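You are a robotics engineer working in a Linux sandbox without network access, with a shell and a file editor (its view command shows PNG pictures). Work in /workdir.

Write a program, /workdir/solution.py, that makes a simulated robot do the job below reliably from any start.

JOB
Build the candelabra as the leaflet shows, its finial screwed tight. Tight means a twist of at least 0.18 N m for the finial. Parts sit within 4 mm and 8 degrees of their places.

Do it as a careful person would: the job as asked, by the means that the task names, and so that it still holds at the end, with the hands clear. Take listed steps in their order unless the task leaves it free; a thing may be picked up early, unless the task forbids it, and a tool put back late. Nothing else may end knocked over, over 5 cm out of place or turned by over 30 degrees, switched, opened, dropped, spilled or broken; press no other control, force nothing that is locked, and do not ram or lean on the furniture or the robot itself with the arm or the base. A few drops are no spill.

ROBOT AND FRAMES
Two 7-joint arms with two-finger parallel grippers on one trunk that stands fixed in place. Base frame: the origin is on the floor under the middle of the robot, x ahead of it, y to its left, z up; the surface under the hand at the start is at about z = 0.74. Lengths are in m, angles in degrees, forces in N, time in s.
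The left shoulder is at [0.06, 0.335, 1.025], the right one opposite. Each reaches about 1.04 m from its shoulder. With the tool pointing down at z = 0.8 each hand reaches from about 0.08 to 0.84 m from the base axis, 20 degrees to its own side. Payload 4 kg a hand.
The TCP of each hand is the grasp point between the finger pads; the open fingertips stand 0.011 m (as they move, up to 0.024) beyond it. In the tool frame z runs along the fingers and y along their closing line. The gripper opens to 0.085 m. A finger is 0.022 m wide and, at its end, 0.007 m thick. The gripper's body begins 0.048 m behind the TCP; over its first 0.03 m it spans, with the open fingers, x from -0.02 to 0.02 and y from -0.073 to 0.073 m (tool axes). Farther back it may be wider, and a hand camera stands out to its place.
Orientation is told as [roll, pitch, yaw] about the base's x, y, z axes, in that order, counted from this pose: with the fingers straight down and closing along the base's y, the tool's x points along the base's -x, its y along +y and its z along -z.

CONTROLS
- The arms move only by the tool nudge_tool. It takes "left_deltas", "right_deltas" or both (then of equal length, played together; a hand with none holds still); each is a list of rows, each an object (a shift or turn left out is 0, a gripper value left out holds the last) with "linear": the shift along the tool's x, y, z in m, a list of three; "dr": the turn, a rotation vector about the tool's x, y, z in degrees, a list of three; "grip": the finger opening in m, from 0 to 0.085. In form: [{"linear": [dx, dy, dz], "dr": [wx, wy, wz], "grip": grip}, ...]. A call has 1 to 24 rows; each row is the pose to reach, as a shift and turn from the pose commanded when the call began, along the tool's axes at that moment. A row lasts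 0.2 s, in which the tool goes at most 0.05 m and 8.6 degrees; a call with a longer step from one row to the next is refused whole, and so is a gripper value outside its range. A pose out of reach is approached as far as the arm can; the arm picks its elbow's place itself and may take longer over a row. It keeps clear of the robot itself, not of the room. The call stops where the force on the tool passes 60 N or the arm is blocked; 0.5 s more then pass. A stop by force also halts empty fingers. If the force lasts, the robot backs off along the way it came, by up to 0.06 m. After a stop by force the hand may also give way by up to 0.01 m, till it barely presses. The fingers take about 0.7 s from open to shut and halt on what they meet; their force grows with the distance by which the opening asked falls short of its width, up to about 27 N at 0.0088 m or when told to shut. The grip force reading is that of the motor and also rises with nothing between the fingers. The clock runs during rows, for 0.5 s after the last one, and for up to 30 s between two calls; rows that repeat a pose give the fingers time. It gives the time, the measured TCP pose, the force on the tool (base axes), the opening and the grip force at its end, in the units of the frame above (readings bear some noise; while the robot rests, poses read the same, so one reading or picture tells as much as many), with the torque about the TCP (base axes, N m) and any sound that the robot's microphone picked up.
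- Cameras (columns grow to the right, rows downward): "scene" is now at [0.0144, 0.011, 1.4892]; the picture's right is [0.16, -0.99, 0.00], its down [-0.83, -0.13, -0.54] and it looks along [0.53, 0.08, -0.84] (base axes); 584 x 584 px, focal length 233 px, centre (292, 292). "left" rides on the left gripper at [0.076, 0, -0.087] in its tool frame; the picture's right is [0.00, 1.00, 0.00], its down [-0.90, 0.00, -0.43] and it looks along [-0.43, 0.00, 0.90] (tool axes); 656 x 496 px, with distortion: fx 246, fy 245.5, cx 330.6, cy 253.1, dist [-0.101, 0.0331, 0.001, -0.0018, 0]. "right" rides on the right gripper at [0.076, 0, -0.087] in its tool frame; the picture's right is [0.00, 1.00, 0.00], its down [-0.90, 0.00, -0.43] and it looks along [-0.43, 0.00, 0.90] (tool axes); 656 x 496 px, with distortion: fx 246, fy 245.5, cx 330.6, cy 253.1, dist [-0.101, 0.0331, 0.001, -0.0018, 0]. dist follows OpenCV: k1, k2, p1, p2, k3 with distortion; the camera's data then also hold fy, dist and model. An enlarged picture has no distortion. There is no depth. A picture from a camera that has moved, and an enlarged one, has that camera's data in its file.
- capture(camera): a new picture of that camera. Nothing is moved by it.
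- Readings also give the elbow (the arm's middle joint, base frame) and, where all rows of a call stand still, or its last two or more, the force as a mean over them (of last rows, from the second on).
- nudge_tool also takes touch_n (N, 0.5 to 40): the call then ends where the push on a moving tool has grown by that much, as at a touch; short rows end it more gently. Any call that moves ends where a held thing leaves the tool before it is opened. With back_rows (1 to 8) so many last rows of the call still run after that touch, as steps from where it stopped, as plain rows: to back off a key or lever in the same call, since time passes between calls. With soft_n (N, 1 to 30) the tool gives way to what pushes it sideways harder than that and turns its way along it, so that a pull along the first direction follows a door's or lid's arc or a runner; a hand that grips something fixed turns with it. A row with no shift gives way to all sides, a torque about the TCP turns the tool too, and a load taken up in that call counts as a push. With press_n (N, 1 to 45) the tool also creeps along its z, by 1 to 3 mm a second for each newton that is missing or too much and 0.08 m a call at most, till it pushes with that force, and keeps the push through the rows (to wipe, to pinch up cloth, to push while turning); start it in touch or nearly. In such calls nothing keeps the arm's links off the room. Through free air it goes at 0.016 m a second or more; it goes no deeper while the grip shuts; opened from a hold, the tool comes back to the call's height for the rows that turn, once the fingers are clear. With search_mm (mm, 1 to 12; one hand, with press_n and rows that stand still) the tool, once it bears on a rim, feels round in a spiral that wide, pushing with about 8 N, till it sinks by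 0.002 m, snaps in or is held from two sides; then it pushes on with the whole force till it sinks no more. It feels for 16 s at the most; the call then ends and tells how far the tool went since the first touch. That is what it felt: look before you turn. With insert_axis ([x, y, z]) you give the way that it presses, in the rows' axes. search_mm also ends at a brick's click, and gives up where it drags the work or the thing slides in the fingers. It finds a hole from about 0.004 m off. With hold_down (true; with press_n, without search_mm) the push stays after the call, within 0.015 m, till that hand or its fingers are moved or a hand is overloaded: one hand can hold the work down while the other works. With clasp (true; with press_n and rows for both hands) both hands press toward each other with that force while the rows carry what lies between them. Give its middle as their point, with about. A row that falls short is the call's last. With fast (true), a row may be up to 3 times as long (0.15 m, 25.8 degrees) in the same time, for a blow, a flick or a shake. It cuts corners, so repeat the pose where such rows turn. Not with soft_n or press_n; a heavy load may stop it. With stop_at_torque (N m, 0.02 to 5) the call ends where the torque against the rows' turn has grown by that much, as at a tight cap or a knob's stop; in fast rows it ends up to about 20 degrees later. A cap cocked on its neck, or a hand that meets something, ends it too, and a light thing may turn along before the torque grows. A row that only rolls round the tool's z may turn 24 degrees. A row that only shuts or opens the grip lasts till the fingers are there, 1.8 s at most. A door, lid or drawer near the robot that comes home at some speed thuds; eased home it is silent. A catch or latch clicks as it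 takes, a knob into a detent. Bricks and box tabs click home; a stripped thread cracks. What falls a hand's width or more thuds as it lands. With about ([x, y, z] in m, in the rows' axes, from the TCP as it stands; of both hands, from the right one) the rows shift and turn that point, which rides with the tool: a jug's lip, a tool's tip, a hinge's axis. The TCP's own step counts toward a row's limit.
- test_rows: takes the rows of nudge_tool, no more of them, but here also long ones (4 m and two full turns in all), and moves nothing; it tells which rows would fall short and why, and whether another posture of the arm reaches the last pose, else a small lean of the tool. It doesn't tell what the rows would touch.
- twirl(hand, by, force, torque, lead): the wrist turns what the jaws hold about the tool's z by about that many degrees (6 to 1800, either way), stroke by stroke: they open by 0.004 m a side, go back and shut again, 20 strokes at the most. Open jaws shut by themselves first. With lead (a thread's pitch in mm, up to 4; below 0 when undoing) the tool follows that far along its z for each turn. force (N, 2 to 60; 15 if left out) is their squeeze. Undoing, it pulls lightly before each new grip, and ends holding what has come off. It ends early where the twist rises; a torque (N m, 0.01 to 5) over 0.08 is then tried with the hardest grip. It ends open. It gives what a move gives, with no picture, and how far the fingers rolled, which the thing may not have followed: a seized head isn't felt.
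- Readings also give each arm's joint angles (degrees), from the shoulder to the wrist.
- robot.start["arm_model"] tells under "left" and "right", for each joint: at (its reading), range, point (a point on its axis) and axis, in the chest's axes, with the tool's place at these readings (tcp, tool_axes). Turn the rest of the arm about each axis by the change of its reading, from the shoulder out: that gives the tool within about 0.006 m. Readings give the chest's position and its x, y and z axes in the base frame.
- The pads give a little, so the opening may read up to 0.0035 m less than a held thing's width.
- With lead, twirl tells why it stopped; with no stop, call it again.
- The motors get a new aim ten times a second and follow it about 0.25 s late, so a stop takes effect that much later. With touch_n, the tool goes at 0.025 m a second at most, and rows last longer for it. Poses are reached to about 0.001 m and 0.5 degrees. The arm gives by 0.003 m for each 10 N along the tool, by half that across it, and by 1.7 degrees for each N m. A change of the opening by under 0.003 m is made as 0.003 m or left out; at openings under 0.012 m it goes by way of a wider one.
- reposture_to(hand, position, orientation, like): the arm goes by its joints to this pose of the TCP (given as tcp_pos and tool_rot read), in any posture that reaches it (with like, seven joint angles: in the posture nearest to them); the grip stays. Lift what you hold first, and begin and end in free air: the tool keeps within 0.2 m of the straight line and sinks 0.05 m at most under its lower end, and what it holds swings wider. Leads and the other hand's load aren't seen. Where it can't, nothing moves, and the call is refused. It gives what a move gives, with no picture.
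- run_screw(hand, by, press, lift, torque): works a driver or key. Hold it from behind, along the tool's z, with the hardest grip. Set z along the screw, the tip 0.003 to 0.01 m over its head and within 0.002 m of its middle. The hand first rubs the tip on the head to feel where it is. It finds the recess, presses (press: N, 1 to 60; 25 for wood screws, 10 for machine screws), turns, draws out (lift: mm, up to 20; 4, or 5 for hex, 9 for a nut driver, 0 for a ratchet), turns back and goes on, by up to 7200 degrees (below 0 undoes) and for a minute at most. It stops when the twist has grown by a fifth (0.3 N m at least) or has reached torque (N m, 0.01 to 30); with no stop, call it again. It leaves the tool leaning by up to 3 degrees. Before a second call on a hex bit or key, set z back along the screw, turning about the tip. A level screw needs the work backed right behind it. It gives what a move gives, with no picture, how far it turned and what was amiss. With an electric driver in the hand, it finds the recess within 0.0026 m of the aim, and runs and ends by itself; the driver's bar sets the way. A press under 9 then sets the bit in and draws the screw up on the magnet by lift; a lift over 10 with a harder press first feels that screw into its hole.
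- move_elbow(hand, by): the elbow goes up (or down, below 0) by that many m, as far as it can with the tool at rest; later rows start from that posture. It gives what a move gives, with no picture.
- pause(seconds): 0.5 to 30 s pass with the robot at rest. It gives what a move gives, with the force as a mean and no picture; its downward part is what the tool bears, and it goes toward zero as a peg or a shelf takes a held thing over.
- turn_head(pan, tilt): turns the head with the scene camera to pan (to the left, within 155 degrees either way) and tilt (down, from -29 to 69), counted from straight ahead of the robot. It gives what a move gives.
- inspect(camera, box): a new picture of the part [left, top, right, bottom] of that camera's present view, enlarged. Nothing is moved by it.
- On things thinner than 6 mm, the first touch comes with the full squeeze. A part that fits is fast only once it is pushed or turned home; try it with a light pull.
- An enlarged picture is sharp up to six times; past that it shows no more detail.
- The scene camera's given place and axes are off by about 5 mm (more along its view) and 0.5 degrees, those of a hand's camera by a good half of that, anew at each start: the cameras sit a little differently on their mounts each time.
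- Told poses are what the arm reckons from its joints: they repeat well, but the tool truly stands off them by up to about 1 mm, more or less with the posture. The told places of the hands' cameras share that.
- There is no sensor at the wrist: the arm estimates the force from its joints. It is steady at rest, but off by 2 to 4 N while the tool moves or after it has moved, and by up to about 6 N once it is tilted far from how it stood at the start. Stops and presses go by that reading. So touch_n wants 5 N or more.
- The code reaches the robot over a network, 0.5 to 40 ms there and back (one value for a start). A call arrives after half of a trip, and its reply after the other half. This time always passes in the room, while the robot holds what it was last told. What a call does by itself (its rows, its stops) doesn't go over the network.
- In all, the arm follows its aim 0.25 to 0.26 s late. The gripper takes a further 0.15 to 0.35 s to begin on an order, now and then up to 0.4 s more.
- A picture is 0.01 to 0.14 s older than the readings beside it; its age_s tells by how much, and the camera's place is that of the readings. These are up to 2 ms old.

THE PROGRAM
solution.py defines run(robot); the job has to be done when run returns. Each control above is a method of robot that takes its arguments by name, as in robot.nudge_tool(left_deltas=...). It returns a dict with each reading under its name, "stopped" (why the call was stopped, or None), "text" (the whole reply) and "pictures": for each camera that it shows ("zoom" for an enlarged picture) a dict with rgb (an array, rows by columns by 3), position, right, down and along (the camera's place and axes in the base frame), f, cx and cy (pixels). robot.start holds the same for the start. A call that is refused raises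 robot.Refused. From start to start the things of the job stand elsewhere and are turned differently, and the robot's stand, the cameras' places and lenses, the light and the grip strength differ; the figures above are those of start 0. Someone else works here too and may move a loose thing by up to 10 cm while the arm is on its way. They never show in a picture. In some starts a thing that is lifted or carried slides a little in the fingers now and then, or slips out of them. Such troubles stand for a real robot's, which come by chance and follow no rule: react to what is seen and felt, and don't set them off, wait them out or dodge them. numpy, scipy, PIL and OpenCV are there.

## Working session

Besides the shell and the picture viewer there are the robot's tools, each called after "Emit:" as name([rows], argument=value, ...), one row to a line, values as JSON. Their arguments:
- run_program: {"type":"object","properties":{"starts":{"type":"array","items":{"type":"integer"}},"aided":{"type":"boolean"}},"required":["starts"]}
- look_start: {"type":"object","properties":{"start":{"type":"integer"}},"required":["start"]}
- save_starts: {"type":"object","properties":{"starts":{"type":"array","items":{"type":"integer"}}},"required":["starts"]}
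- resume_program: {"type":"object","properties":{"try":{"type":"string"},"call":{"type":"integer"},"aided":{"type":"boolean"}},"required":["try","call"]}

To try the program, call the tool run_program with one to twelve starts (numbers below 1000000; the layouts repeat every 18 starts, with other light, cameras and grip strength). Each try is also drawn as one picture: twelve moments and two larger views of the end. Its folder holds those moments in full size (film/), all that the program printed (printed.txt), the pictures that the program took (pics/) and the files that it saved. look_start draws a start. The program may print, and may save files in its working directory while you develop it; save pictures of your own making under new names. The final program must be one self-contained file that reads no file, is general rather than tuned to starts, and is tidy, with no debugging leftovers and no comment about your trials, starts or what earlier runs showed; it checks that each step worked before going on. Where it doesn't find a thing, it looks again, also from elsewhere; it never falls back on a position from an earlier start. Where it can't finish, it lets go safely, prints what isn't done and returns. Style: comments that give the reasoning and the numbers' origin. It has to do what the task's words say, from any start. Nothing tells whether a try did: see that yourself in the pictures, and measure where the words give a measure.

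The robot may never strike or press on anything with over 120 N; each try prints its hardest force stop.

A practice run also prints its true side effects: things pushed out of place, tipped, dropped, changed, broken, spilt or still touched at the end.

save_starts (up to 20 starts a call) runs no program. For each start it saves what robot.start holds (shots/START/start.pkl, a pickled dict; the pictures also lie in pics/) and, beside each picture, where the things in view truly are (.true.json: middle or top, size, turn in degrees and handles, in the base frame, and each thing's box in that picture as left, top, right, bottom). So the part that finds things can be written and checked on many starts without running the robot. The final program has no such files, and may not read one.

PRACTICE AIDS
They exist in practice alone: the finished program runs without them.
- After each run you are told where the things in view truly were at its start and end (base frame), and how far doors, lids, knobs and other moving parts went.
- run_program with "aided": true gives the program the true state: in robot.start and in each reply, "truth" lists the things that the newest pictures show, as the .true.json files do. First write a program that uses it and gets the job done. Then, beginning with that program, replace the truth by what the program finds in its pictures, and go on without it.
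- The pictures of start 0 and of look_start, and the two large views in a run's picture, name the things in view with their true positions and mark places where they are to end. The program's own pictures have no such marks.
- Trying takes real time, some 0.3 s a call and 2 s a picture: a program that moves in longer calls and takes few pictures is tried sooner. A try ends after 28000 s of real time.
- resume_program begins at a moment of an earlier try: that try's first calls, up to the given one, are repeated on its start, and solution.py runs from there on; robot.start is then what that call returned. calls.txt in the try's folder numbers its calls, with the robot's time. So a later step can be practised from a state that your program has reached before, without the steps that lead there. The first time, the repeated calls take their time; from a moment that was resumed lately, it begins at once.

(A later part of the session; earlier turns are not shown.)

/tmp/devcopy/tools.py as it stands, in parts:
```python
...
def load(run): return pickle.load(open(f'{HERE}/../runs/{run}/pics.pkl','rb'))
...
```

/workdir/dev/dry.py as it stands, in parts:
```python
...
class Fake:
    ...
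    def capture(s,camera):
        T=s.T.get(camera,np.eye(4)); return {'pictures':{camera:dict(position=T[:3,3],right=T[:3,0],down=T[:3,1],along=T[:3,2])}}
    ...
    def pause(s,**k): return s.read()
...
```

```bash
cd /workdir; cat dev/src/50_hand.py; cat dev/src/95_dev.py; cat dev/mk.sh
```

```text
# ---------------------------------------------------------------- moving a hand

class Trouble(Exception):
    """A step didn't go as planned; the state of the work has to be looked at anew."""


def between(A, B, share):
    turned = Rotation.from_rotvec(share * rotation_vector(A[:3, :3].T @ B[:3, :3]), degrees=True)
    return pose(A[:3, 3] + share * (B[:3, 3] - A[:3, 3]), A[:3, :3] @ turned.as_matrix())


def apart(A, B):
    """The distance and the angle between two poses."""
    return np.linalg.norm(A[:3, 3] - B[:3, 3]), np.linalg.norm(rotation_vector(A[:3, :3].T @ B[:3, :3]))


def steps(path, metres, degrees):
    """Evenly spaced poses along a path, without its first one."""
    lengths = [max(np.divide(apart(A, B), (metres, degrees))) for A, B in zip(path, path[1:])]
    marks = np.r_[0, np.cumsum(lengths)]
    places = np.interp(np.linspace(0, marks[-1], max(2, 1 + int(np.ceil(marks[-1]))))[1:], marks, range(len(path)))
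    legs = np.minimum(places.astype(int), len(path) - 2)
    return [between(path[i], path[i + 1], place - i) for i, place in zip(legs, places)]


def backed(T, distance):
    return shifted(T, -distance * T[:3, 2])


HOVER = 0.09  # from this far back along the tool the hand's camera sees a part past the fingers


class Hand:
    """One arm with its gripper and camera."""

    # The links, from the robot's arm model: upper arm, forearm, wrist to TCP.
    UPPER, FORE, WRIST = 0.4208, 0.3144, 0.3095
    NEAREST, FARTHEST = 0.27, 0.718  # shoulder to wrist, with the elbow bent by 140 and 25 degrees
    PARKED = [-68, 27, 0, 59, 0, 94, 0]  # the joints' angles at the parking pose

    def __init__(self, robot, readings, side):
        self.robot, self.readings, self.side = robot, readings, side
        self.sign = 1 if side == "left" else -1
        self.shoulder = np.array([0.06, 0.335 * self.sign, 1.025])
        # High at its own side, the arm is out of the head camera's view of the table.
        self.park = self.compose(np.array([0.25, 0.8 * self.sign, 1.12]), -Z, 0)
        self.correction = np.eye(4)
        self.lens = robot.capture(camera=side)["pictures"][side]
        self.mount = inverse(self.tool) @ camera_pose(self.lens)
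        self.held = self.hold = None  # the thing in the fingers and its pose in the tool frame
        self.grip = None              # the grip that it was taken with
        self.slipped = False          # whether it has since got out of that grip

    @property
    def tool(self):
        angles = Rotation.from_euler("xyz", self.readings[self.side + "_tool_rot"], degrees=True)
        return pose(self.readings[self.side + "_tcp_pos"], angles.as_matrix() @ DOWN)

    @property
    def opening(self):
        return float(np.clip(self.readings[self.side + "_gripper_width"], 0, FULL))

    @property
    def joints(self):
        return self.readings[self.side + "_joint angles"]

    def call(self, control, **arguments):
        try:
            reply = getattr(self.robot, control)(**arguments)
        except self.robot.Refused as refusal:
            raise Trouble(f"{control} was refused: {refusal}") from refusal
        self.readings.update(reply)
        if self.held:
            self.held.T = self.tool @ self.hold
        return reply

    def nudge(self, rows, **options):
        """Returns why the robot stopped, if it did."""
        stopped = self.call("nudge_tool", **{self.side + "_deltas": rows}, **options)["stopped"]
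        self.slipped |= "left the tool" in (stopped or "")
        return stopped

    def links(self, position, z):
        """Shoulder-to-wrist distance, elbow, wrist, and the elbow's outward direction, with the elbow up."""
        wrist = position - self.WRIST * z
        span = np.linalg.norm(wrist - self.shoulder, axis=-1, keepdims=True)
        out = (wrist - self.shoulder) / span
        lean = Z + 0.05 * self.sign * Y
        up = unit(lean - (out @ lean)[..., None] * out)
        ahead = np.minimum((span ** 2 + self.UPPER ** 2 - self.FORE ** 2) / (2 * span), self.UPPER)
        return span[..., 0], self.shoulder + ahead * out + np.sqrt(self.UPPER ** 2 - ahead ** 2) * up, wrist, up

    def roll(self, T):
        """The last joint's angle for tool poses: 0 with the camera on the side away from the elbow."""
        _, elbow, wrist, _ = self.links(T[..., :3, 3], T[..., :3, 2])
        forearm = np.einsum("...ij,...i->...j", T[..., :3, :3], wrist - elbow)
        return np.degrees(np.arctan2(forearm[..., 1], forearm[..., 0]))

    def compose(self, position, z, roll):
        """The tool pose with this position, direction and last joint's angle."""
        _, elbow, wrist, _ = self.links(position, z)
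        y = rot(z, -roll) @ unit(np.cross(z, wrist - elbow))
        return pose(position, np.c_[np.cross(y, z), y, z])

    def strain(self, T):
        """How awkward tool poses are for the arm: 0 is easy, infinite is out of its range."""
        z = T[..., :3, 2]
        span, elbow, wrist, up = self.links(T[..., :3, 3], z)
        forearm = unit(wrist - elbow)
        bend = np.degrees(np.arccos(np.clip(np.sum(forearm * z, axis=-1), -1, 1)))
        hinges = np.sum(unit(np.cross(up, forearm)) * unit(np.cross(forearm, z)), axis=-1)
        twist = np.degrees(np.arccos(np.clip(hinges, -1, 1)))
        tilt = np.degrees(np.arccos(np.clip(-z[..., 2], -1, 1)))
        outward = unit((wrist - self.shoulder) * (1, 1, 0))
        stoop = np.degrees(np.arcsin(np.sum(unit(elbow - self.shoulder) * outward, axis=-1)))
        across = np.linalg.norm(wrist - self.shoulder * (1, -1, 1), axis=-1)
        # Each goes from 0 where it begins to matter to 1 at its limit. The joints end at 117 degrees
        # (bend) and 175 (roll). A straight wrist is singular, and so is an upright upper arm. The
        # wrist needs room to draw back without meeting the trunk or the other shoulder.
        shares = np.clip([(span - 0.68) / (self.FARTHEST - 0.68), (0.33 - span) / (0.33 - self.NEAREST),
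                          (bend - 95) / 16, (40 - bend) / 22, (twist - 55) / 35, (15 - stoop) / 25,
                          (abs(self.roll(T)) - 110) / 50, tilt / 63,
                          (0.24 - wrist[..., 0]) / 0.1, (0.36 - across) / 0.1], 0, None)
        return np.where(shares.max(0) < 1, np.sum(shares ** 2, axis=0), np.inf)

    def strain_about(self, T, heights=0.05):
        """The worst strain of tool poses, of those above them, and of those drawn back from them."""
        above, back = T.copy(), T.copy()
        above[..., 2, 3] += heights
        back[..., :3, 3] -= 0.05 * T[..., :3, 2]
        return np.max([self.strain(t) for t in (T, above, back)], axis=0)

    def hover(self, T):
        """The pose from which a grip is approached and to which it is left: as far back as the arm allows."""
        return next((backed(T, d) for d in (HOVER, 0.07) if np.isfinite(self.strain(backed(T, d)))), backed(T, 0.05))

    def within_reach(self, position, z):
        """The position, drawn in toward the shoulder or pushed out from it if the arm needs that."""
        offset = position - self.WRIST * z - self.shoulder
        level = np.hypot(*offset[:2])
        limits = np.sqrt(np.maximum(np.array([self.NEAREST + 0.03, self.FARTHEST - 0.015]) ** 2 - offset[2] ** 2, 0.04))
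        return position + (np.clip(level, *limits) - level) * unit(offset * (1, 1, 0))

    def route(self, A, B, height):
        """Poses from A to B by way of a height.

        The wrist goes round the shoulder, not past it, where the arm would flip over. The last
        joint turns evenly, so it stays off its stop.
        """
        ends = []
        for T in (A, B):
            offset = T[:3, 3] - self.WRIST * T[:3, 2] - self.shoulder
            ends.append(np.r_[np.hypot(*offset[:2]), heading(offset), max(T[2, 3], height), self.roll(T), T[:3, 2]])
        if apart(A, self.tool)[1] < 0.01:  # near half a turn, only the joint's reading tells which way it is wound
            ends[0][3] -= 360 * round((self.sign * self.joints[6] + ends[0][3]) / 360)
        path, count = [A], 2 + int(max(abs(ends[1] - ends[0]) / (0.05, 6, 0.05, 15, 0.15, 0.15, 0.15)))
        for level, bearing, top, roll, *z in np.linspace(*ends, count):
            z = unit(z)
            position = np.r_[(self.shoulder + level * along(bearing) + self.WRIST * z)[:2], top]
            path.append(self.compose(self.within_reach(position, z), z, roll))
        return path + [B]

    def rows(self, poses):
        """The robot reads a row's turn literally, so past half a turn it has to go on counting."""
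        start, turned, rows = inverse(self.tool), np.zeros(3), []
        for T in poses:
            least = rotation_vector(start @ T)
            turned = min((least + whole * unit(least) for whole in (0, -360, 360)), key=lambda v: np.linalg.norm(v - turned))
            rows.append({"linear": (start @ T)[:3, 3].tolist(), "dr": turned.tolist()})
        return rows

    def play(self, poses, grip=None, **options):
        """One row for each pose; returns why the robot stopped, if it did."""
        for first in range(0, len(poses), 21):  # 21 rows of 8 degrees stay under half a turn
            lead = steps([self.tool, poses[first]], 0.048, 8.4)
            rows = self.rows(lead[:4] + poses[first + 1:first + 21])
            if len(lead) > 4:
                return "the arm fell short of its way"
            if grip is not None:
                rows[0]["grip"] = float(grip)
            if stopped := self.nudge(rows, **options):
                return stopped
        return None

    def move(self, path, pace=None, grip=None, **options):
        """Follow a path through free air, at so many metres a row or else with a row for each pose."""
        stopped = self.play(steps([self.tool, *path], pace, 8) if pace else path, grip, **options)
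        distance, degrees = apart(self.tool, path[-1])
        # Rows count from the pose last commanded, which after a push may lie some mm off the measured one.
        if not stopped and distance < 0.015 and degrees < 8 and (distance > 3 * MM or degrees > 2):
            log("  correcting", np.round((self.tool - path[-1])[:3, 3] * 1e3, 1), round(degrees, 1))
            stopped = self.play([path[-1]], **options)
            distance, degrees = apart(self.tool, path[-1])
        if stopped or distance > 5 * MM or degrees > 3:
            log("  miss", np.round((self.tool - path[-1])[:3, 3] * 1e3, 1), round(degrees, 1), posture_text(self))
            raise Trouble(f"the {self.side} hand didn't arrive: {stopped or 'it fell short'}")

    def press(self, poses, direction, force):
        """Go through some poses while creeping on in a direction with a set force."""
        return self.nudge(self.rows(poses), press_n=force, insert_axis=(direction @ self.tool[:3, :3]).tolist())

    def set_fingers(self, opening):
        self.nudge([{"grip": float(opening)}])

    def grips(self, width):
        """Whether the shut fingers stand at a part's width. The pads give, so they read up to 3.5 mm too little."""
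        return -4.5 * MM < self.opening - width < 3 * MM

    def can_follow(self, path):
        """The robot's own word on a path from where the tool is."""
        metres, degrees = 0.1, 25
        while len(poses := steps([self.tool, *path], metres, degrees)) > 24:
            metres, degrees = 1.2 * metres, 1.2 * degrees
        try:
            reply = self.robot.test_rows(**{self.side + "_deltas": self.rows(poses)})
        except self.robot.Refused:
            return False
        if reply.get(self.side + " hand would fall short"): log("    why", self.side, len(poses), "(" + str(reply.get(self.side + " hand would fall short")).split("(", 1)[-1][:110].replace("(1 is at the shoulder)", ""))
        return not reply.get(self.side + " hand would fall short")

    def untangle(self):
        """The elbow drifts aside with every move, so it is raised again. A flipped or wound-up arm parks by its joints."""
        def elbow_astray():
            return np.linalg.norm(self.readings[self.side + "_elbow"] - self.links(self.tool[:3, 3], self.tool[:3, 2])[1])

        if elbow_astray() > 0.07:
            log("  ELBOW", posture_text(self))
            self.call("move_elbow", hand=self.side, by=0.3)
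            log("     to", posture_text(self))
        if elbow_astray() > 0.15 or np.any(np.abs(self.joints) > (130, 126, 120, 145, 130, 117, 174)):
            log("  UNTANGLE", posture_text(self))
            self.play(steps([self.tool, shifted(self.tool, Z * max(0.01, self.park[2, 3] - self.tool[2, 3]))], 0.03, 8))
            angles = Rotation.from_matrix(self.park[:3, :3] @ DOWN).as_euler("xyz", degrees=True)
            self.call("reposture_to", hand=self.side, position=self.park[:3, 3].tolist(), orientation=angles.tolist(),
                      like=self.PARKED)

    def look(self, points):
        """An enlarged picture that just holds some points."""
        self.call("pause", seconds=0.5)  # a picture is up to 0.14 s old, and the arm has only just come to rest
        seen = apply(inverse(self.tool @ self.mount @ self.correction), points)
        flat = np.clip(seen[:, :2] / np.maximum(seen[:, 2:], 0.02), -1.2, 1.2)
        square = np.sum(flat ** 2, axis=1, keepdims=True)
        k1, k2 = self.lens["dist"][:2]
        pixels = self.lens["f"] * flat * (1 + k1 * square + k2 * square ** 2) + (self.lens["cx"], self.lens["cy"])
        size = np.array(self.lens["rgb"].shape[1::-1])
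        low = np.clip(pixels.min(0) - 12, 0, size - 60)
        high = np.clip(pixels.max(0) + 12, low + 50, size - 1)
        picture = self.robot.inspect(camera=self.side, box=[int(v) for v in (*low, *high)])["pictures"]["zoom"]
        return View(picture, self.correction, self.tool, finger_boxes(self.opening))


import time, pickle, traceback
LOG = open("log.txt", "w")
KEPT = [0]
CLOCK = [None]
def log(*a):
    print(f"[{CLOCK[0].hands[0].readings['time'] if CLOCK[0] else 0:.0f} {time.process_time():.0f}]", *a, file=LOG, flush=True)
def keep(view, items, name, others=None):
    if name == "before": return
    KEPT[0] += 1
    im = view.rgb[:, :, ::-1]; im = np.clip(im * max(1, 110 / im.mean()), 0, 255).astype("u1").copy()
    for shape, T in items:
        C = inverse(view.T) @ T
        i, n, o = contour(shape, C, None if others is None else apply(inverse(view.T), others)); s = apply(C, shape.points[i]); k = view.shows(s)
        for p, oo in zip(view.project(s)[k], o[k]): cv2.circle(im, (int(p[0] * 8), int(p[1] * 8)), 6, (0, 255, 0) if oo else (255, 255, 0), -1, cv2.LINE_AA, 3)
    cv2.imwrite(f"k{KEPT[0]:03d}_{name}.jpg", im)
    d = dict(view.__dict__); d.pop("level"); d["rgb"] = view.rgb.astype("f2")
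    pickle.dump((d, [(s.name, T) for s, T in items], [(t.shape.name, t.T) for t in CLOCK[0].things]), open(f"k{KEPT[0]:03d}_{name}.pkl", "wb"))
    log("    kept", KEPT[0], name)
def keep_pair(views, guess, T, hand):
    truth = min((t for t in TRUTH[0] if "candle arm" in t["name"]), key=lambda t: np.linalg.norm(t["centre"] - apply(T, ARM.centre)), default=None)
    keep(views[0], [(ARM, T), (ARM, guess)], "pairA"); keep(views[1], [(ARM, T)], "pairB")
    if truth:
        pickle.dump((truth, hand.grip.fine), open(f"k{KEPT[0]:03d}_truth.pkl", "wb"))
        log("    truth", np.round((apply(T, ARM.centre) - truth["centre"]) * 1e3, 1), round(angle(T[:3, 2], Z), 1), truth["tilt"])
TRUTH = [[]]
def posture_text(hand):
    T = hand.tool
    return f"q {hand.readings[hand.side + '_joint angles']} roll {hand.roll(T):.0f} elbow off {np.round(hand.readings[hand.side + '_elbow'] - hand.links(T[:3, 3], T[:3, 2])[1], 2)}"
_init = Bench.__init__
def _hooked(self, robot):
    _init(self, robot); CLOCK[0] = self
Bench.__init__ = _hooked
class Counter:
    def __init__(s, r): s.r, s.n, s.start, s.Refused = r, 0, r.start, r.Refused
    def __getattr__(s, name):
        def f(**k):
            s.n += 1
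            r = getattr(s.r, name)(**k)
            if name == "inspect" and r.get("truth"): TRUTH[0] = r["truth"] + (TRUTH[0] if k["camera"] == "scene" else [])
            return r
        return f
def checkpoint(job):
    n = job.robot.n
    st = dict(things=[(t.shape.name, t.T) for t in job.things], places=[job.things.index(p.part) if p.part else None for p in job.places],
              table=job.table, head=job.head_error, corr=[h.correction for h in job.hands], readings={k: v for k, v in job.hands[0].readings.items() if k.startswith(("left", "right", "time"))}, n=n)
    pickle.dump(st, open(f"state{n}.pkl", "wb")); log("CHECKPOINT", n)
STATE = None
#STATE
if STATE:
    def _prepare(job):
        import base64
        st = pickle.loads(base64.b64decode(STATE)); S = {s.name: s for s in KIT}
        job.things = [Thing(S[n], T) for n, T in st["things"]]
        for p, i in zip(job.places, st["places"]): p.part = None if i is None else job.things[i]
        if job.places[2].part:
            job.foot.T = pose(np.r_[job.foot.T[:2, 3], TABLE]); H = job.places[2].part; H.T = pose(np.r_[H.T[:2, 3], .85], rot(Z, heading(H.T[:3, 0])))
        job.tight = bool(job.places[3].part); job.ready = True
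        job.table, job.head_error = st["table"], st["head"]
        job.head = View.__new__(View); job.head.T = shifted(camera_pose(job.lens), job.head_error)
        for h, c in zip(job.hands, st["corr"]): h.correction = c
    Job.prepare = _prepare
_run = run
def run(robot):
    robot = Counter(robot)
    if STATE:
        import base64
        st = pickle.loads(base64.b64decode(STATE)); robot.start = dict(st["readings"], **robot.start); robot.n = st["n"]
    try: _run(robot)
    except Exception:
        log(traceback.format_exc()); print(traceback.format_exc()[-400:])
STOP = 99
#STOP
_wanted = Job.wanted
Job.wanted = lambda job: _wanted(job) if len(job.built) < STOP else None
DROP = {}
#DROP
if DROP:
    RNG = [None]
    _nudge, _take, _head_view = Hand.nudge, Job.take, Bench.head_view
    COUNT = {}
    def _t(job, plan):
        hand = plan.hand
        if RNG[0] is None: RNG[0] = np.random.default_rng(int(abs(hand.tool[0, 3]) * 1e4) + DROP.get("seed", 0))
        key = (plan.thing.shape.name, len(job.built))
        hand.drop = int(RNG[0].choice([1, 2, 2, 3, 3])) if RNG[0].random() < DROP.get(key[0], 0) * 0.4 ** COUNT.get(key, 0) else 0
        COUNT[key] = COUNT.get(key, 0) + bool(hand.drop)
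        return _take(job, plan)
    def _n(hand, rows, **o):
        if getattr(hand, "drop", 0) and hand.held:
            hand.drop -= 1
            if not hand.drop:
                k = int(RNG[0].integers(0, min(len(rows), 4)))
                rows = rows[:k + 1]; rows[k]["grip"] = min(hand.opening + 0.012, FULL)
                _nudge(hand, rows)
                log("DROP", hand.held.shape.name, "from", np.round(hand.held.middle, 3), "tilt", round(hand.held.tilt)); RNG.append(hand.held.shape.name)
                hand.call("pause", seconds=1)
                _nudge(hand, [{"grip": 0.0}])
                return "the held thing left the tool"
        return _nudge(hand, rows, **o)
    def _h(job):
        view = _head_view(job)
        if len(RNG) > 1:
            name = RNG.pop(); t = job.robot.r.capture(camera="scene").get("truth", []); job.robot.n += 1
            log("LANDED", name, [(x["centre"], x["tilt"]) for x in t if {"arm": "candle arm", "candle": "taper"}.get(name, name) in x["name"] and (x["tilt"] > 3 or x["centre"][2] < 0.88)])
        return view
    Hand.nudge, Job.take, Bench.head_view = _n, _t, _h
#!/bin/sh
# [DROP='dict(...)'] mk.sh [RUN CALL] : development build, optionally with a saved state
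cd /workdir/dev; cat src/*.py > ../solution.py
if [ -n "$DROP" ]; then sed -i "s/^#DROP/DROP = $DROP/" ../solution.py; fi
if [ -n "$STOP" ]; then sed -i "s/^#STOP/STOP = $STOP/" ../solution.py; fi
if [ -n "$1" ]; then python3 -c "
import base64;s=open('../solution.py').read()
open('../solution.py','w').write(s.replace('#STATE','STATE='+repr(base64.b64encode(open('../runs/$1/state$2.pkl','rb').read()))))"; fi
python3 -m py_compile ../solution.py && wc -l ../solution.py
```

```bash
cd /workdir; cat dev/src/70_bench.py
```

```text
# ---------------------------------------------------------------- knowing where things are

KIT = {LEAFLET: 1, RACK: 1, BLOCK: 1, FOOT: 1, CANDLE: 4, HUB: 1, DISH: 4, ARM: 4, FINIAL: 1, BALL: 1}
FURNITURE = (LEAFLET, RACK, BLOCK)


def skins(things):
    return np.concatenate([t.skin for t in things if t.shape not in (BALL, LEAFLET)] + [np.zeros((0, 3))])


def cube(middle, half):
    return middle + half * np.array(list(itertools.product((-1, 1), repeat=3)))


def lookalikes(shape, T):
    """A pose, and those that look the same from afar: a hub or dish the other way up, the hub at another turn."""
    ways = [T, T @ turn(X, 180, shape.centre)] if shape in (HUB, DISH) else [T]
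    return [S @ turn(Z, degrees) for S in ways for degrees in ((0, 22, 45, 68) if shape is HUB else (0,))]


class Bench:
    """The two hands, and what is known of the table and the things on it."""

    def __init__(self, robot):
        self.robot = robot
        readings = dict(robot.start)
        self.hands = [Hand(robot, readings, side) for side in ("left", "right")]
        self.places = places_of_the_leaflet()
        self.things = []
        self.table = None              # its outline
        self.lens = robot.capture(camera="scene")["pictures"]["scene"]
        self.head = None               # the last view of the head camera
        self.gone = []                 # things that a close look didn't find where they seemed to be
        self.head_error = np.zeros(3)  # what has to be added to a place seen by the head camera

    @property
    def foot(self):
        return self.places[0].part

    @property
    def built(self):
        return [p.part for p in self.places if p.part]

    @property
    def holder(self):
        return next((hand for hand in self.hands if hand.held), None)

    def nearer_hand(self, point):
        """The nearer of the free hands."""
        return min(self.hands, key=lambda hand: (hand is self.holder, np.linalg.norm(point - hand.shoulder)))

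    def loose(self, shape=None):
        return [t for t in self.things if t not in self.built and t.shape not in FURNITURE and shape in (None, t.shape)]

    def others(self, thing):
        return [t for t in self.things if t is not thing]

    def near(self, thing, distance):
        return [t for t in self.others(thing) if all(t is not hand.held for hand in self.hands)
                and np.linalg.norm(t.middle - thing.middle) < distance + t.shape.radius]

    def missing(self, known=None):
        shapes = [t.shape for t in (self.things if known is None else known)]
        return [shape for shape, count in KIT.items() for _ in range(count - shapes.count(shape))]

    # -------- travelling

    def make_room(self, hand):
        """Only one hand is over the table at a time."""
        for other in self.hands:
            if other is not hand and apart(other.tool, other.park)[0] > 0.02:
                self.travel(other, other.park)

    def travel(self, hand, goal, grip=None):
        """Bring a hand, and what it holds, to a pose."""
        if goal is not hand.park:
            self.make_room(hand)
        distance, degrees = apart(hand.tool, goal)
        if distance < 2 * MM and degrees < 1 and grip is None:
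            return
        load = apply(hand.hold, hand.held.shape.cloud) if hand.held else None
        if self.things:
            routes = Room(self.others(hand.held)).routes(hand, hand.tool, goal, max(hand.opening, grip or 0), load)
            path = next(filter(hand.can_follow, itertools.islice(routes, 8)), None)
        else:
            path = steps(hand.route(hand.tool, goal, hand.park[2, 3]), 0.045, 8)
        if path is None:
            raise Trouble(f"no free way for the {hand.side} hand")
        hand.move(path, grip=grip)

    def viewpoint(self, hand, point, distance, roll=None, slant=(0.2, 0)):
        """A free pose, fingers down, with the camera about that far above a point.

        `slant` moves the camera along the tool's x and y, as a share of the distance.
        """
        room = Room(self.others(hand.held))
        roll = np.clip(hand.roll(hand.tool), -100, 100) if roll is None else roll
        for more in (0, 0.05, 0.1, 0.15, 0.2):
            position = point + (distance + more + CAMERA[2]) * Z
            axes = hand.compose(hand.within_reach(position, -Z), -Z, roll)[:3, :2]
            T = hand.compose(hand.within_reach(position + axes @ (distance * np.array(slant) - CAMERA[:2]), -Z), -Z, roll)
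            if room.clearance(hand, T, FULL) > 0.025:
                break
        return T

    # -------- finding things

    def search(self, view, shapes, known):
        """The things of these shapes that a view shows besides some known ones."""
        finder, things = Finder(view, self.table), []
        for thing in known:
            finder.strike(thing.shape, thing.T)
        for shape in dict.fromkeys(shapes):
            found = []
            for holder in (t for t in [*known, *things] if shape is CANDLE and t.shape is BLOCK):
                # Candles in their block hide each other, so its holes are tried, the nearest first.
                holes = apply(holder.T, np.array([(x, 0, 6) for x in (-87, -29, 29, 87)]) * MM)
                for hole in sorted(holes, key=lambda p: np.linalg.norm(p - view.T[:3, 3])):
                    T, quality = fit_pose(CANDLE, [view], pose(hole), spread(2, 0.5))
                    if finder.merit(CANDLE, T, quality) > CANDLE.least and len(found) < shapes.count(CANDLE):
                        found.append((T, finder.merit(CANDLE, T, quality)))
                        finder.strike(CANDLE, T)
            found += finder.find(shape, shapes.count(shape) - len(found), self.table)
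            things += [Thing(shape, T) for T, _ in found]
            log("found", shape.name, [(np.round(apply(T, shape.centre), 3).tolist(), round(m, 2)) for T, m in found])
        return things

    def head_view(self):
        """The whole table, pieced together from enlarged pictures of the head camera."""
        for hand in self.hands:
            self.travel(hand, hand.park)
        self.hands[0].call("turn_head", pan=3, tilt=56)
        tiles = [self.robot.inspect(camera="scene", box=[u, v, u + 150, v + 150])["pictures"]["zoom"]
                 for v in (150, 285) for u in (82, 217, 352)]
        view = self.head = View(mosaic(tiles), np.eye(4))
        view.T = shifted(view.T, self.head_error)
        if self.table is None:
            self.table = Finder(view).table_outline()
        keep(view, [], "head")
        return view

    def renew(self, old, new):
        """Put things that were found anew in the place of the old ones. Returns those that are no longer seen."""
        unseen = []
        for thing in old:
            same = [t for t in new if t.shape is thing.shape and np.linalg.norm(t.middle - thing.middle) < 0.015]
            if not same:
                unseen.append(thing)
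            elif apart(same[0].T, thing.T)[1] < 15:
                same[0].T = thing.T  # it may have been measured from near by
        self.things = [t for t in self.things if t not in old] + new
        return unseen

    def find_fixtures(self, view):
        """Find the furniture in the head's view, and the foot if it has moved. What is built goes along with it."""
        furniture = self.search(view, FURNITURE, [])
        self.renew([t for t in self.things if t.shape in (new.shape for new in furniture)], furniture)
        if self.foot and not self.stands_still(view):
            for foot in self.search(view, [FOOT], furniture):
                move = pose((foot.middle - self.foot.middle) * (1, 1, 0))
                for thing in self.built:
                    thing.T = move @ thing.T

    def find_parts(self, view, askew=()):
        """Find the parts that lie on the table in the head's view. Returns those that are no longer seen."""
        old = [t for t in self.loose() if t not in askew and all(t is not hand.held for hand in self.hands)]
        known = [t for t in self.things if t not in old]
        return self.renew(old, self.search(view, self.missing(known), known + self.gone))

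    def survey(self):
        view = self.head_view()
        self.find_fixtures(view)
        self.find_parts(view)

    def sweep(self, first=()):
        """Look for what is missing from above with the hands' cameras: at some points, then all over the table."""
        for x, y in [*(p[:2] for p in first), *itertools.product((0.38, 0.62), (0.39, 0.13, -0.13, -0.39))]:
            if not self.missing():
                break
            hand, point = self.hands[int(y < 0)], np.array([x, y, TABLE])
            self.travel(hand, self.viewpoint(hand, point, 0.42), FULL)
            view = hand.look(cube(point, (0.19, 0.19, 0.02)))
            keep(view, [], "sweep")
            self.things += self.search(view, self.missing(), self.things)

    def stands_still(self, view):
        others = skins([t for t in self.built if t is not self.foot])
        T, quality = fit_pose(FOOT, [view], self.foot.T, spread((3, 3, 0.3), 0.1), others=others)
        log("  foot still?", np.round((T - self.foot.T)[:3, 3] * 1e3, 1), round(quality, 2))
        return quality > 0.4 and apart(T, self.foot.T)[0] < 5 * MM

    def calibrate(self, hand):
        """Learn how a hand's camera really sits, from the foot seen with the wrist turned four ways."""
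        for _ in range(3):
            views, seen = [], []
            for roll, slant in ((-125, (0.3, 0.35)), (-45, (-0.1, -0.3)), (35, (0, 0.3)), (125, (0.3, -0.35))):
                self.travel(hand, self.viewpoint(hand, self.foot.T[:3, 3], 0.28, roll * hand.sign, slant), FULL)
                views.append(hand.look(np.r_[cube(self.foot.T[:3, 3], (0.09, 0.09, 0)), self.foot.cloud]))
                seen.append(Finder(views[-1]).refine(FOOT, self.foot.T)[0][:3, 3])
            guess, others = np.mean(seen, axis=0), skins(self.near(self.foot, 0.1))

            def correction(x):
                return nudged(np.eye(4), x, np.eye(4))

            def place(x):
                return [inverse(v.told @ correction(x)) @ pose(np.r_[guess[:2], TABLE] + x[6:]) for v in views]

            x, quality = fit(FOOT, views, place, np.r_[spread(4, 0.4), 0.01, 0.01, 0.0004], None,
                             [apply(inverse(v.T), others) for v in views], (9, 6, 4, 2.5, 1.5, 1, 0.6, 0.6))
            for v, T in zip(views, place(x)): keep(v, [(FOOT, v.T @ T)], "cal")
            log("calibrate", hand.side, np.round(x[:3] * 1e3, 1), np.round(np.degrees(x[3:6]), 2), np.round(guess + x[6:], 4), round(quality, 2))
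            if quality > 0.45:
                hand.correction = correction(x)
                return np.r_[guess[:2] + x[6:8], TABLE]
            self.survey()
        raise Trouble("the foot can't be made out with the hand's camera")

    def locate(self, finder, thing, guess):
        """Fit a loose thing anew near a guess; returns the merit of the fit, its quality and the pose."""
        shape, view, others = thing.shape, finder.view, skins(self.near(thing, 0.1))
        if shape is BALL:
            T, quality = finder.scan(shape, guess, others)
        else:
            fits = (fit_pose(shape, [view], finder.refine(shape, S)[0], shape.unrest, others, 6, shape.good)
                    for S in lookalikes(shape, guess))
            T, quality = next(fits)
            if quality < 0.9 * shape.good:
                # The hub the wrong way up still finds 0.43 of its edges; a dish's ring, through the glass, hardly more.
                least = 0.47 if shape is HUB else 0.35
                T, quality = max([(T, quality), *(f for f in fits if f[1] > least)], key=lambda f: f[1])
        # It may rest on something, up to the rack's 26 mm nearer. Seen through its glass, a dish's ring can't tell that.
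        if (quality < shape.good or shape is ARM) and not Thing(shape, T).overturned:
            sight = unit(view.T[:3, 3] - apply(T, shape.centre))
            guesses = (shifted(T, sight * nearer) for nearer in np.arange(0, 0.031, 0.006))
            freer = max((fit_pose(shape, [view], S, spread(4, 8), others=others, tries=3, enough=0.7) for S in guesses),
                        key=lambda f: f[1])
            cloud = apply(freer[0], shape.cloud)
            lowest = cloud[:, 2].min() - TABLE
            rests = lowest > -6 * MM and (lowest < 6 * MM or Room(self.others(thing)).distance(cloud) < 7 * MM)
            if rests and freer[1] > quality + 0.05:  # a freer fit always finds a little more
                T, quality = freer
        merit = finder.merit(shape, T, quality)
        log("  locate", shape.name, np.round((apply(T, shape.centre) - thing.middle) * 1e3, 1), "at", np.round(apply(T, shape.centre), 4), "tilt", round(angle(T[:3, 2], Z), 1), "q", round(quality, 2), "merit", round(merit, 2))
        return merit, quality, T

    def close_look(self, hand, thing):
        """Look at a loose thing and its neighbours from where the hand is."""
        view = hand.look(np.r_[cube(thing.middle, (0.09, 0.09, 0)), thing.cloud])
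        finder, shape = Finder(view, self.table), thing.shape
        neighbours = self.near(thing, 0.07)
        for other in neighbours:
            share = view.shows(apply(finder.seen_from, other.cloud)).mean()
            if other not in self.built and share > (0.4 if other.shape in FURNITURE else 0.9):
                T, quality = fit_pose(other.shape, [view], other.T, other.shape.unrest, others=skins(self.near(other, 0.1)))
                if quality > other.shape.good and apart(T, other.T)[0] < 0.01:
                    other.T = T
        merit, quality, T = self.locate(finder, thing, thing.T)
        # Its edges may leave no doubt. Glass has no colour of its own, but chance doesn't draw its many facets.
        clear = quality > shape.good if shape is BALL else quality > 0.75 and merit > 0.5 * shape.least
        if not clear and merit < 2 * shape.least:  # it may lie otherwise than it seemed from afar
            for other in neighbours:
                finder.strike(other.shape, other.T)
            square = cv2.convexHull(cube(thing.middle, 0.04 + shape.radius)[:, :2].astype(np.float32))
            fits = [self.locate(finder, thing, guess) for guess, _ in finder.copy().find(shape, 1, square)]
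            merit, _, T = max([(merit, quality, T)] + fits, key=lambda f: f[0])
        keep(view, [(shape, T)] + [(t.shape, t.T) for t in neighbours], "look_" + shape.name)
        if not clear and merit < shape.least:
            self.gone.append(Thing(shape, thing.T))
            raise Trouble(f"the {shape.name} isn't where it was")
        thing.T, thing.examined = T, True

    def side_view(self, hand):
        """What a hand holds, in an enlarged picture of the head camera."""
        lens, seen = self.lens, apply(inverse(self.head.T), hand.held.middle)
        middle = np.clip(lens["f"] * seen[:2] / seen[2] + (lens["cx"], lens["cy"]), 50, lens["rgb"].shape[0] - 50)
        box = [int(v) for v in (*(middle - 48), *(middle + 48))]  # a sixth of the picture, the most that is still sharp
        picture = self.robot.inspect(camera="scene", box=box)["pictures"]["zoom"]
        view = View(picture, np.eye(4), hand.tool, hand_boxes(hand.opening))
        view.T = shifted(view.T, self.head_error)
        return view

    def in_hand(self, hand, view):
        """Measure how the held part sits in the fingers, where it may have slid; tells whether that worked."""
        shape, guess, frame = hand.held.shape, view.tool @ hand.hold, view.tool @ pose(Z * 0.01)
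        # The hand's camera sees an arm edge-on, so the head's is asked too; x[6:] is that camera's own error.
        views = [view, self.side_view(hand)] if shape is ARM else [view]

        def place(x):
            return [pose(x[6:] * (v is not view)) @ inverse(v.T) @ nudged(guess, x, frame) for v in views]

        # It slides and swivels between the pads; out of their plane it can hardly turn.
        sigma = np.r_[spread((2, 0.8, 3), (0.7, 4, 0.1 if hand.grip.fine else 1.5)), np.array([2.5, 2.5, 8]) * MM]
        x, quality = fit_often(shape, views, place, sigma, None, 24, 0.9 * shape.good)
        if quality < 0.7 * shape.good:  # it may have slid far
            wide = fit_often(shape, views, place, sigma * (2, 1, 2, 1, 4, 1, 1, 1, 1), None, 40, 0.9 * shape.good)
            x, quality = wide if wide[1] > quality + 0.1 else (x, quality)
        T = nudged(guess, x, frame)
        change = apart(hand.hold, inverse(view.tool) @ T)
        log("  in hand", shape.name, np.round((inverse(view.tool) @ T - hand.hold)[:3, 3] * 1e3, 1), round(change[1], 1), "q", round(quality, 2), np.round(x[6:] * 1e3, 1))
        if shape is ARM: keep_pair(views, guess, T, hand)
        if quality < 0.5 * shape.good:
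            keep(view, [(shape, T)], "lost_" + shape.name)
            return False
        hand.hold, hand.held.T = inverse(view.tool) @ T, T
        return True
```

```bash
cd /workdir; cat > solution.py <<'E'
import numpy as np
def show(robot, tag):
    r = robot.pause(seconds=0.5)
    print(tag, {k: r[k] for k in r if k.startswith("left") and "joint" not in k})
    t = robot.capture(camera="left").get("truth", [])
    p = np.array(r["left_tcp_pos"])
    for x in t:
        if np.linalg.norm((np.array(x["centre"]) - p)[:2]) < 0.075 or "foot" in x["name"] or "hub" in x["name"]:
            print("   ", {k: v for k, v in x.items() if k not in ("box", "handles")})
def run(robot):
    print(robot.start["text"][:900])
    show(robot, "now")
    robot.inspect(camera="left", box=[250, 150, 420, 400])
E
ls runs/043_start83/pics | sed -n '1,400p' | tail -60 | head -30; python3 - <<'E'
import json
for n in (486,499,515):
    import glob
    for f in glob.glob(f'/workdir/runs/043_start83/pics/{n}_*.json'): print(f, json.load(open(f)))
E
grep -n "CANDLE = \|DISH = \|ARM = " -A12 dev/src/20_shapes.py | head -80; grep -n "def places_of_the_leaflet" -B25 -A25 dev/src/*.py
```

```text
715_zoom.json
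715_zoom.png
721_zoom.json
721_zoom.png
725_zoom.json
725_zoom.png
733_zoom.json
733_zoom.png
738_zoom.json
738_zoom.png
745_zoom.json
745_zoom.png
746_zoom.json
746_zoom.png
747_zoom.json
747_zoom.png
748_zoom.json
748_zoom.png
749_zoom.json
749_zoom.png
750_zoom.json
750_zoom.png
755_zoom.json
755_zoom.png
760_zoom.json
760_zoom.png
764_zoom.json
764_zoom.png
768_zoom.json
768_zoom.png
/workdir/runs/043_start83/pics/486_zoom.json {'position': [0.6681, 0.1919, 1.0624], 'right': [0.9854, 0.1698, -0.0174], 'down': [0.1085, -0.5444, 0.8318], 'along': [0.1318, -0.8215, -0.5548], 'f': 310.6, 'cx': 401.1, 'cy': 268.7, 'age_s': 0.114}
/workdir/runs/043_start83/pics/499_zoom.json {'position': [0.6671, 0.196, 1.0557], 'right': [0.984, 0.1772, -0.0218], 'down': [0.1112, -0.5137, 0.8507], 'along': [0.1396, -0.8395, -0.5252], 'f': 308.8, 'cx': 401.5, 'cy': 267.3, 'age_s': 0.138}
/workdir/runs/043_start83/pics/515_zoom.json {'position': [0.6695, 0.1966, 1.055], 'right': [0.9863, 0.163, -0.0262], 'down': [0.1058, -0.5025, 0.8581], 'along': [0.1267, -0.8491, -0.5128], 'f': 309.5, 'cx': 403.6, 'cy': 270.8, 'age_s': 0.132}
115:ARM = Shape("arm", "brass", [
116-    block(9.9, 7.7, 0, 20.6), block(12, 12, 20.6, 31.5),
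117-    tube([(1.5, 30), (9.7, 42), (18.8, 45.3), (27.9, 44.8), (40.3, 33.7), (50.9, 15), (66.2, 6.1), (82.6, 10.5),
118-          (90.5, 22.7), (91, 29)], 4.8),
119-    lathe([(5, 27.2), (18, 33.7), (18, 35.8), (13.4, 35.8), (13.4, 59.3), (12.7, 60), (11.3, 60), (10.3, 59),
120-           (10.3, 45)], at=(91, 0, 0))],
121-    rests=[(rot(X, lean) @ Z, ROUND) for lean in (0, -22, 22, -85, 85)], unrest=spread(4, 10), choices=10,
122-    falls=[(rot(X, lean) @ Z, ROUND) for lean in (-45, 45, -65, 65, -110, 110)],
123-    marks=[(0, 0, 0), (91, 0, 60)], upright=rot(Y, -2.3) @ Z)
124:DISH = Shape("dish", "gilt", [
125-    lathe([(26.5, 17), (26.5, 15.3), (29.7, 15.3), (29.7, 17), (26.5, 17)], 72)],
126-    unseen=[lathe([(14, 0), (20, 0), (29.5, 8), (29.5, 15)])],
127-    rests=[(Z, [0])], falls=[(-Z, [0])], unrest=spread((4, 4, 0.5), 0.3), choices=2)
128:CANDLE = Shape("candle", "wax", [
129-    lathe([(0, 0), (9, 0), (10, 1), (10, 100), (2.2, 103.7), (5, 112), (0.8, 128), (0, 128)], 36)],
130-    rests=[(Z, [0]), (X, ROUND)], unrest=spread(4, (1, 1, 5)), choices=4, marks=[(0, 0, 0), (0, 0, 128)])
131-
132-# The things that are no part of the candelabra, and must stay where they are.
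133-RACK = Shape("rack", "wood", [
134-    block(240, 140, 0, 4), block(240, 32, 4, 26, (0, 44.6, 0)), block(240, 15.5, 4, 9, (0, -23.4, 0))],
135-    rests=[(Z, range(0, 360, 12))], unrest=spread((5, 5, 0.5), (0.1, 0.1, 3)), choices=4, marks=[(100, 0, 0)], pitch=3)
136-BLOCK = Shape("block", "wood", [
137-    block(230, 44, 0, 31)],
138-    rests=[(Z, range(0, 180, 10))], unrest=spread((5, 5, 0.5), (0.1, 0.1, 3)), choices=2, marks=[(100, 0, 0)], pitch=2.5)
139-LEAFLET = Shape("leaflet", "gilt", [
140-    block(3, 424, 0, 302) @ rot(Y, 30).T],
dev/src/60_plan.py-23-
dev/src/60_plan.py-24-    @property
dev/src/60_plan.py-25-    def tilt(self):
dev/src/60_plan.py-26-        return angle(self.T[:3, 2], Z)
dev/src/60_plan.py-27-
dev/src/60_plan.py-28-    @property
dev/src/60_plan.py-29-    def overturned(self):
dev/src/60_plan.py-30-        return self.shape in (HUB, DISH) and self.tilt > 145
dev/src/60_plan.py-31-
dev/src/60_plan.py-32-
dev/src/60_plan.py-33-class Place:
dev/src/60_plan.py-34-    """Where a part belongs: at a fixed pose on the part of another place."""
dev/src/60_plan.py-35-
dev/src/60_plan.py-36-    def __init__(self, shape, base, offset, entry):
dev/src/60_plan.py-37-        self.shape, self.base, self.offset = shape, base, offset
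dev/src/60_plan.py-38-        self.entry = entry * MM  # how far above its seat the part first meets what it goes on or into
dev/src/60_plan.py-39-        self.part = None
dev/src/60_plan.py-40-        self.cover = None        # the place right on top of this one
dev/src/60_plan.py-41-        self.lasting = False     # whether its part has been seen seated, too far down the rod to come off
dev/src/60_plan.py-42-
dev/src/60_plan.py-43-    @property
dev/src/60_plan.py-44-    def T(self):
dev/src/60_plan.py-45-        return self.base.part.T @ self.offset
dev/src/60_plan.py-46-
dev/src/60_plan.py-47-
dev/src/60_plan.py:48:def places_of_the_leaflet():
dev/src/60_plan.py-49-    """All places in the leaflet's order; the heights follow from the parts' sizes."""
dev/src/60_plan.py-50-    foot = Place(FOOT, None, None, 0)
dev/src/60_plan.py-51-    ball, hub, finial = (Place(shape, foot, pose(Z * height * MM), 148 - height)
dev/src/60_plan.py-52-                         for shape, height in ((BALL, 60), (HUB, 110), (FINIAL, 136)))
dev/src/60_plan.py-53-    arms = [Place(ARM, hub, turn(Z, 90 * k) @ pose(np.array([20.6, 0, 5.6]) * MM), 20.4) for k in range(4)]
dev/src/60_plan.py-54-    dishes = [Place(DISH, arm, pose(np.array([91, 0, 35.8]) * MM), 24.2) for arm in arms]
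dev/src/60_plan.py-55-    candles = [Place(CANDLE, arm, pose(np.array([91, 0, 40]) * MM), 20) for arm in arms]
dev/src/60_plan.py-56-    for lower, upper in zip([foot, ball, hub, *arms, *dishes], [ball, hub, finial, *dishes, *candles]):
dev/src/60_plan.py-57-        lower.cover = upper
dev/src/60_plan.py-58-    return [foot, ball, hub, finial, *arms, *dishes, *candles]
dev/src/60_plan.py-59-
dev/src/60_plan.py-60-
dev/src/60_plan.py-61-# ---------------------------------------------------------------- grips
dev/src/60_plan.py-62-
dev/src/60_plan.py-63-class Grip:
dev/src/60_plan.py-64-    """A way to hold a shape. `tool` is the tool's pose in the shape's frame.
dev/src/60_plan.py-65-
dev/src/60_plan.py-66-    The pads close along y on a point that lies `depth` beyond the TCP. The tool points along z,
dev/src/60_plan.py-67-    leaning about y by `pitch`; above 0 that puts the camera over the part.
dev/src/60_plan.py-68-    """
dev/src/60_plan.py-69-
dev/src/60_plan.py-70-    def __init__(self, point, y, pitch, depth, width, cost, fine=True, z=-Z):
dev/src/60_plan.py-71-        z = rot(y, pitch) @ z
dev/src/60_plan.py-72-        self.tool = pose(np.array(point) * MM - depth * MM * z, np.c_[np.cross(y, z), y, z])
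dev/src/60_plan.py-73-        self.width, self.cost = width * MM, cost
```

Emit:
resume_program(try="043_start83", call=480, aided=true)

```text
start 83: the program ran to its end; ended at 1000 s after 3 calls; force stops 0; side effects: cd candle1 is still touched; picture: runs/044_start83/film.png
truly, at the start (base frame, m): candelabra foot middle [0.579, 0.072, 0.814], turned 126.0 degrees; crystal ball middle [0.432, 0.173, 0.765], turned -169.0 degrees; arm hub middle [0.505, 0.309, 0.753], turned 102.0 degrees; candle arm middle [0.352, -0.157, 0.768], turned -107.0 degrees; drip dish middle [0.409, 0.368, 0.749], turned 71.0 degrees; taper candle middle [0.425, 0.46, 0.81], turned -90.0 degrees; candle arm middle [0.39, 0.06, 0.768], turned 132.0 degrees; drip dish middle [0.423, 0.553, 0.749], turned 115.0 degrees; taper candle middle [0.483, 0.46, 0.81], turned -90.0 degrees; candle arm middle [0.468, -0.181, 0.777], turned 155.0 degrees; drip dish middle [0.682, 0.337, 0.749], turned -30.0 degrees; taper candle middle [0.541, 0.46, 0.81], turned -90.0 degrees; candle arm middle [0.655, -0.15, 0.769], turned -1.0 degrees; drip dish middle [0.573, 0.578, 0.749], turned -49.0 degrees; taper candle middle [0.599, 0.46, 0.81], turned -90.0 degrees; finial middle [0.635, 0.224, 0.753], turned 124.0 degrees
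truly, at the end (base frame, m): candelabra foot middle [0.579, 0.072, 0.814], turned 126.0 degrees; crystal ball middle [0.579, 0.072, 0.825], turned -139.0 degrees; arm hub middle [0.578, 0.072, 0.863], turned 114.0 degrees; candle arm middle [0.607, 0.007, 0.885], turned -66.0 degrees; drip dish middle [0.534, 0.174, 0.898], turned 57.0 degrees; taper candle middle [0.425, 0.46, 0.81], turned -90.0 degrees; candle arm middle [0.549, 0.138, 0.885], turned 114.0 degrees; drip dish middle [0.682, 0.116, 0.896], turned 71.0 degrees; taper candle middle [0.682, 0.119, 0.955], turned -54.0 degrees; candle arm middle [0.513, 0.044, 0.885], turned -156.0 degrees; drip dish middle [0.476, 0.027, 0.898], turned -72.0 degrees; taper candle middle [0.533, 0.176, 0.958], turned -122.0 degrees; candle arm middle [0.644, 0.101, 0.883], turned 23.0 degrees; drip dish middle [0.623, -0.029, 0.899], turned -79.0 degrees; taper candle middle [0.475, 0.027, 0.958], turned -143.0 degrees; finial middle [0.579, 0.072, 0.906], turned 91.0 degrees
time: 998.7
left_tcp_pos: [0.6811, 0.128, 0.9875]
left_tool_rot: [-1.6, -37.3, -79.9]
left_wrist_force: [0.7, 0.3, 8.3]
left_mean force: [0.68, 0.02, 7.55]
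left_ft_torque: [0.22, -0.3, 0.24]
left_gripper_width: 0.0196
left_finger_force: 21.8
left_joint angles: [2.6, 44.7, 2.5, 62.0, -40.9, 72.2, -87.8]
left_elbow: [0.3559, 0.322, 1.3239]
right_tcp_pos: [0.2497, -0.8005, 1.1206]
right_tool_rot: [0.0, 0.2, 113.0]
right_wrist_force: [0.2, -0.4, 0.7]
right_mean force: [0.18, -0.4, 0.67]
right_ft_torque: [0.02, 0.13, 0.07]
right_gripper_width: 0.028
right_finger_force: 0.0
right_joint angles: [-56.7, 27.7, 22.2, 57.6, -10.3, 96.1, 8.4]
right_elbow: [0.1641, -0.499, 1.3961]
left joints allow a turn about the tool's z of: [310.0, -90.0]
chest position: [-0.0002, 0.0, 1.0246]
chest axes: [[1.0, 0.0, 0.0001], [0.0, 1.0, 0.0], [-0.0001, 0.0, 1.0]]
head pan, tilt: [3.0, 55.9]
now {'left_tcp_pos': [0.6811, 0.1283, 0.9874], 'left_tool_rot': [-1.6, -37.3, -79.9], 'left_wrist_force': [0.6, 0.0, 8.3], 'left_mean force': [0.57, -0.05, 8.27], 'left_ft_torque': [0.2, -0.31, 0.25], 'left_gripper_width': 0.0196, 'left_finger_force': 21.7, 'left_elbow': [0.3559, 0.322, 1.3239]}
    {'name': 'candelabra foot', 'centre': [0.579, 0.072, 0.814], 'size': [0.14, 0.14, 0.148], 'yaw': 126.0, 'tilt': 0, 'foot_top_z': [0.74, 0.888]}
    {'name': 'arm hub', 'centre': [0.578, 0.072, 0.863], 'size': [0.06, 0.06, 0.026], 'yaw': 114.0, 'tilt': 0, 'foot_top_z': [0.85, 0.876]}
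    {'name': 'drip dish', 'centre': [0.682, 0.116, 0.896], 'size': [0.059, 0.059, 0.017], 'yaw': 71.0, 'tilt': 3, 'foot_top_z': [0.885, 0.906]}
    {'name': 'taper candle', 'centre': [0.682, 0.119, 0.955], 'size': [0.02, 0.02, 0.128], 'yaw': -54.0, 'tilt': 3, 'foot_top_z': [0.891, 1.02]}
    {'name': 'candle arm', 'centre': [0.644, 0.101, 0.883], 'size': [0.115, 0.036, 0.06], 'yaw': 23.0, 'tilt': 3, 'foot_top_z': [0.85, 0.917]}
```

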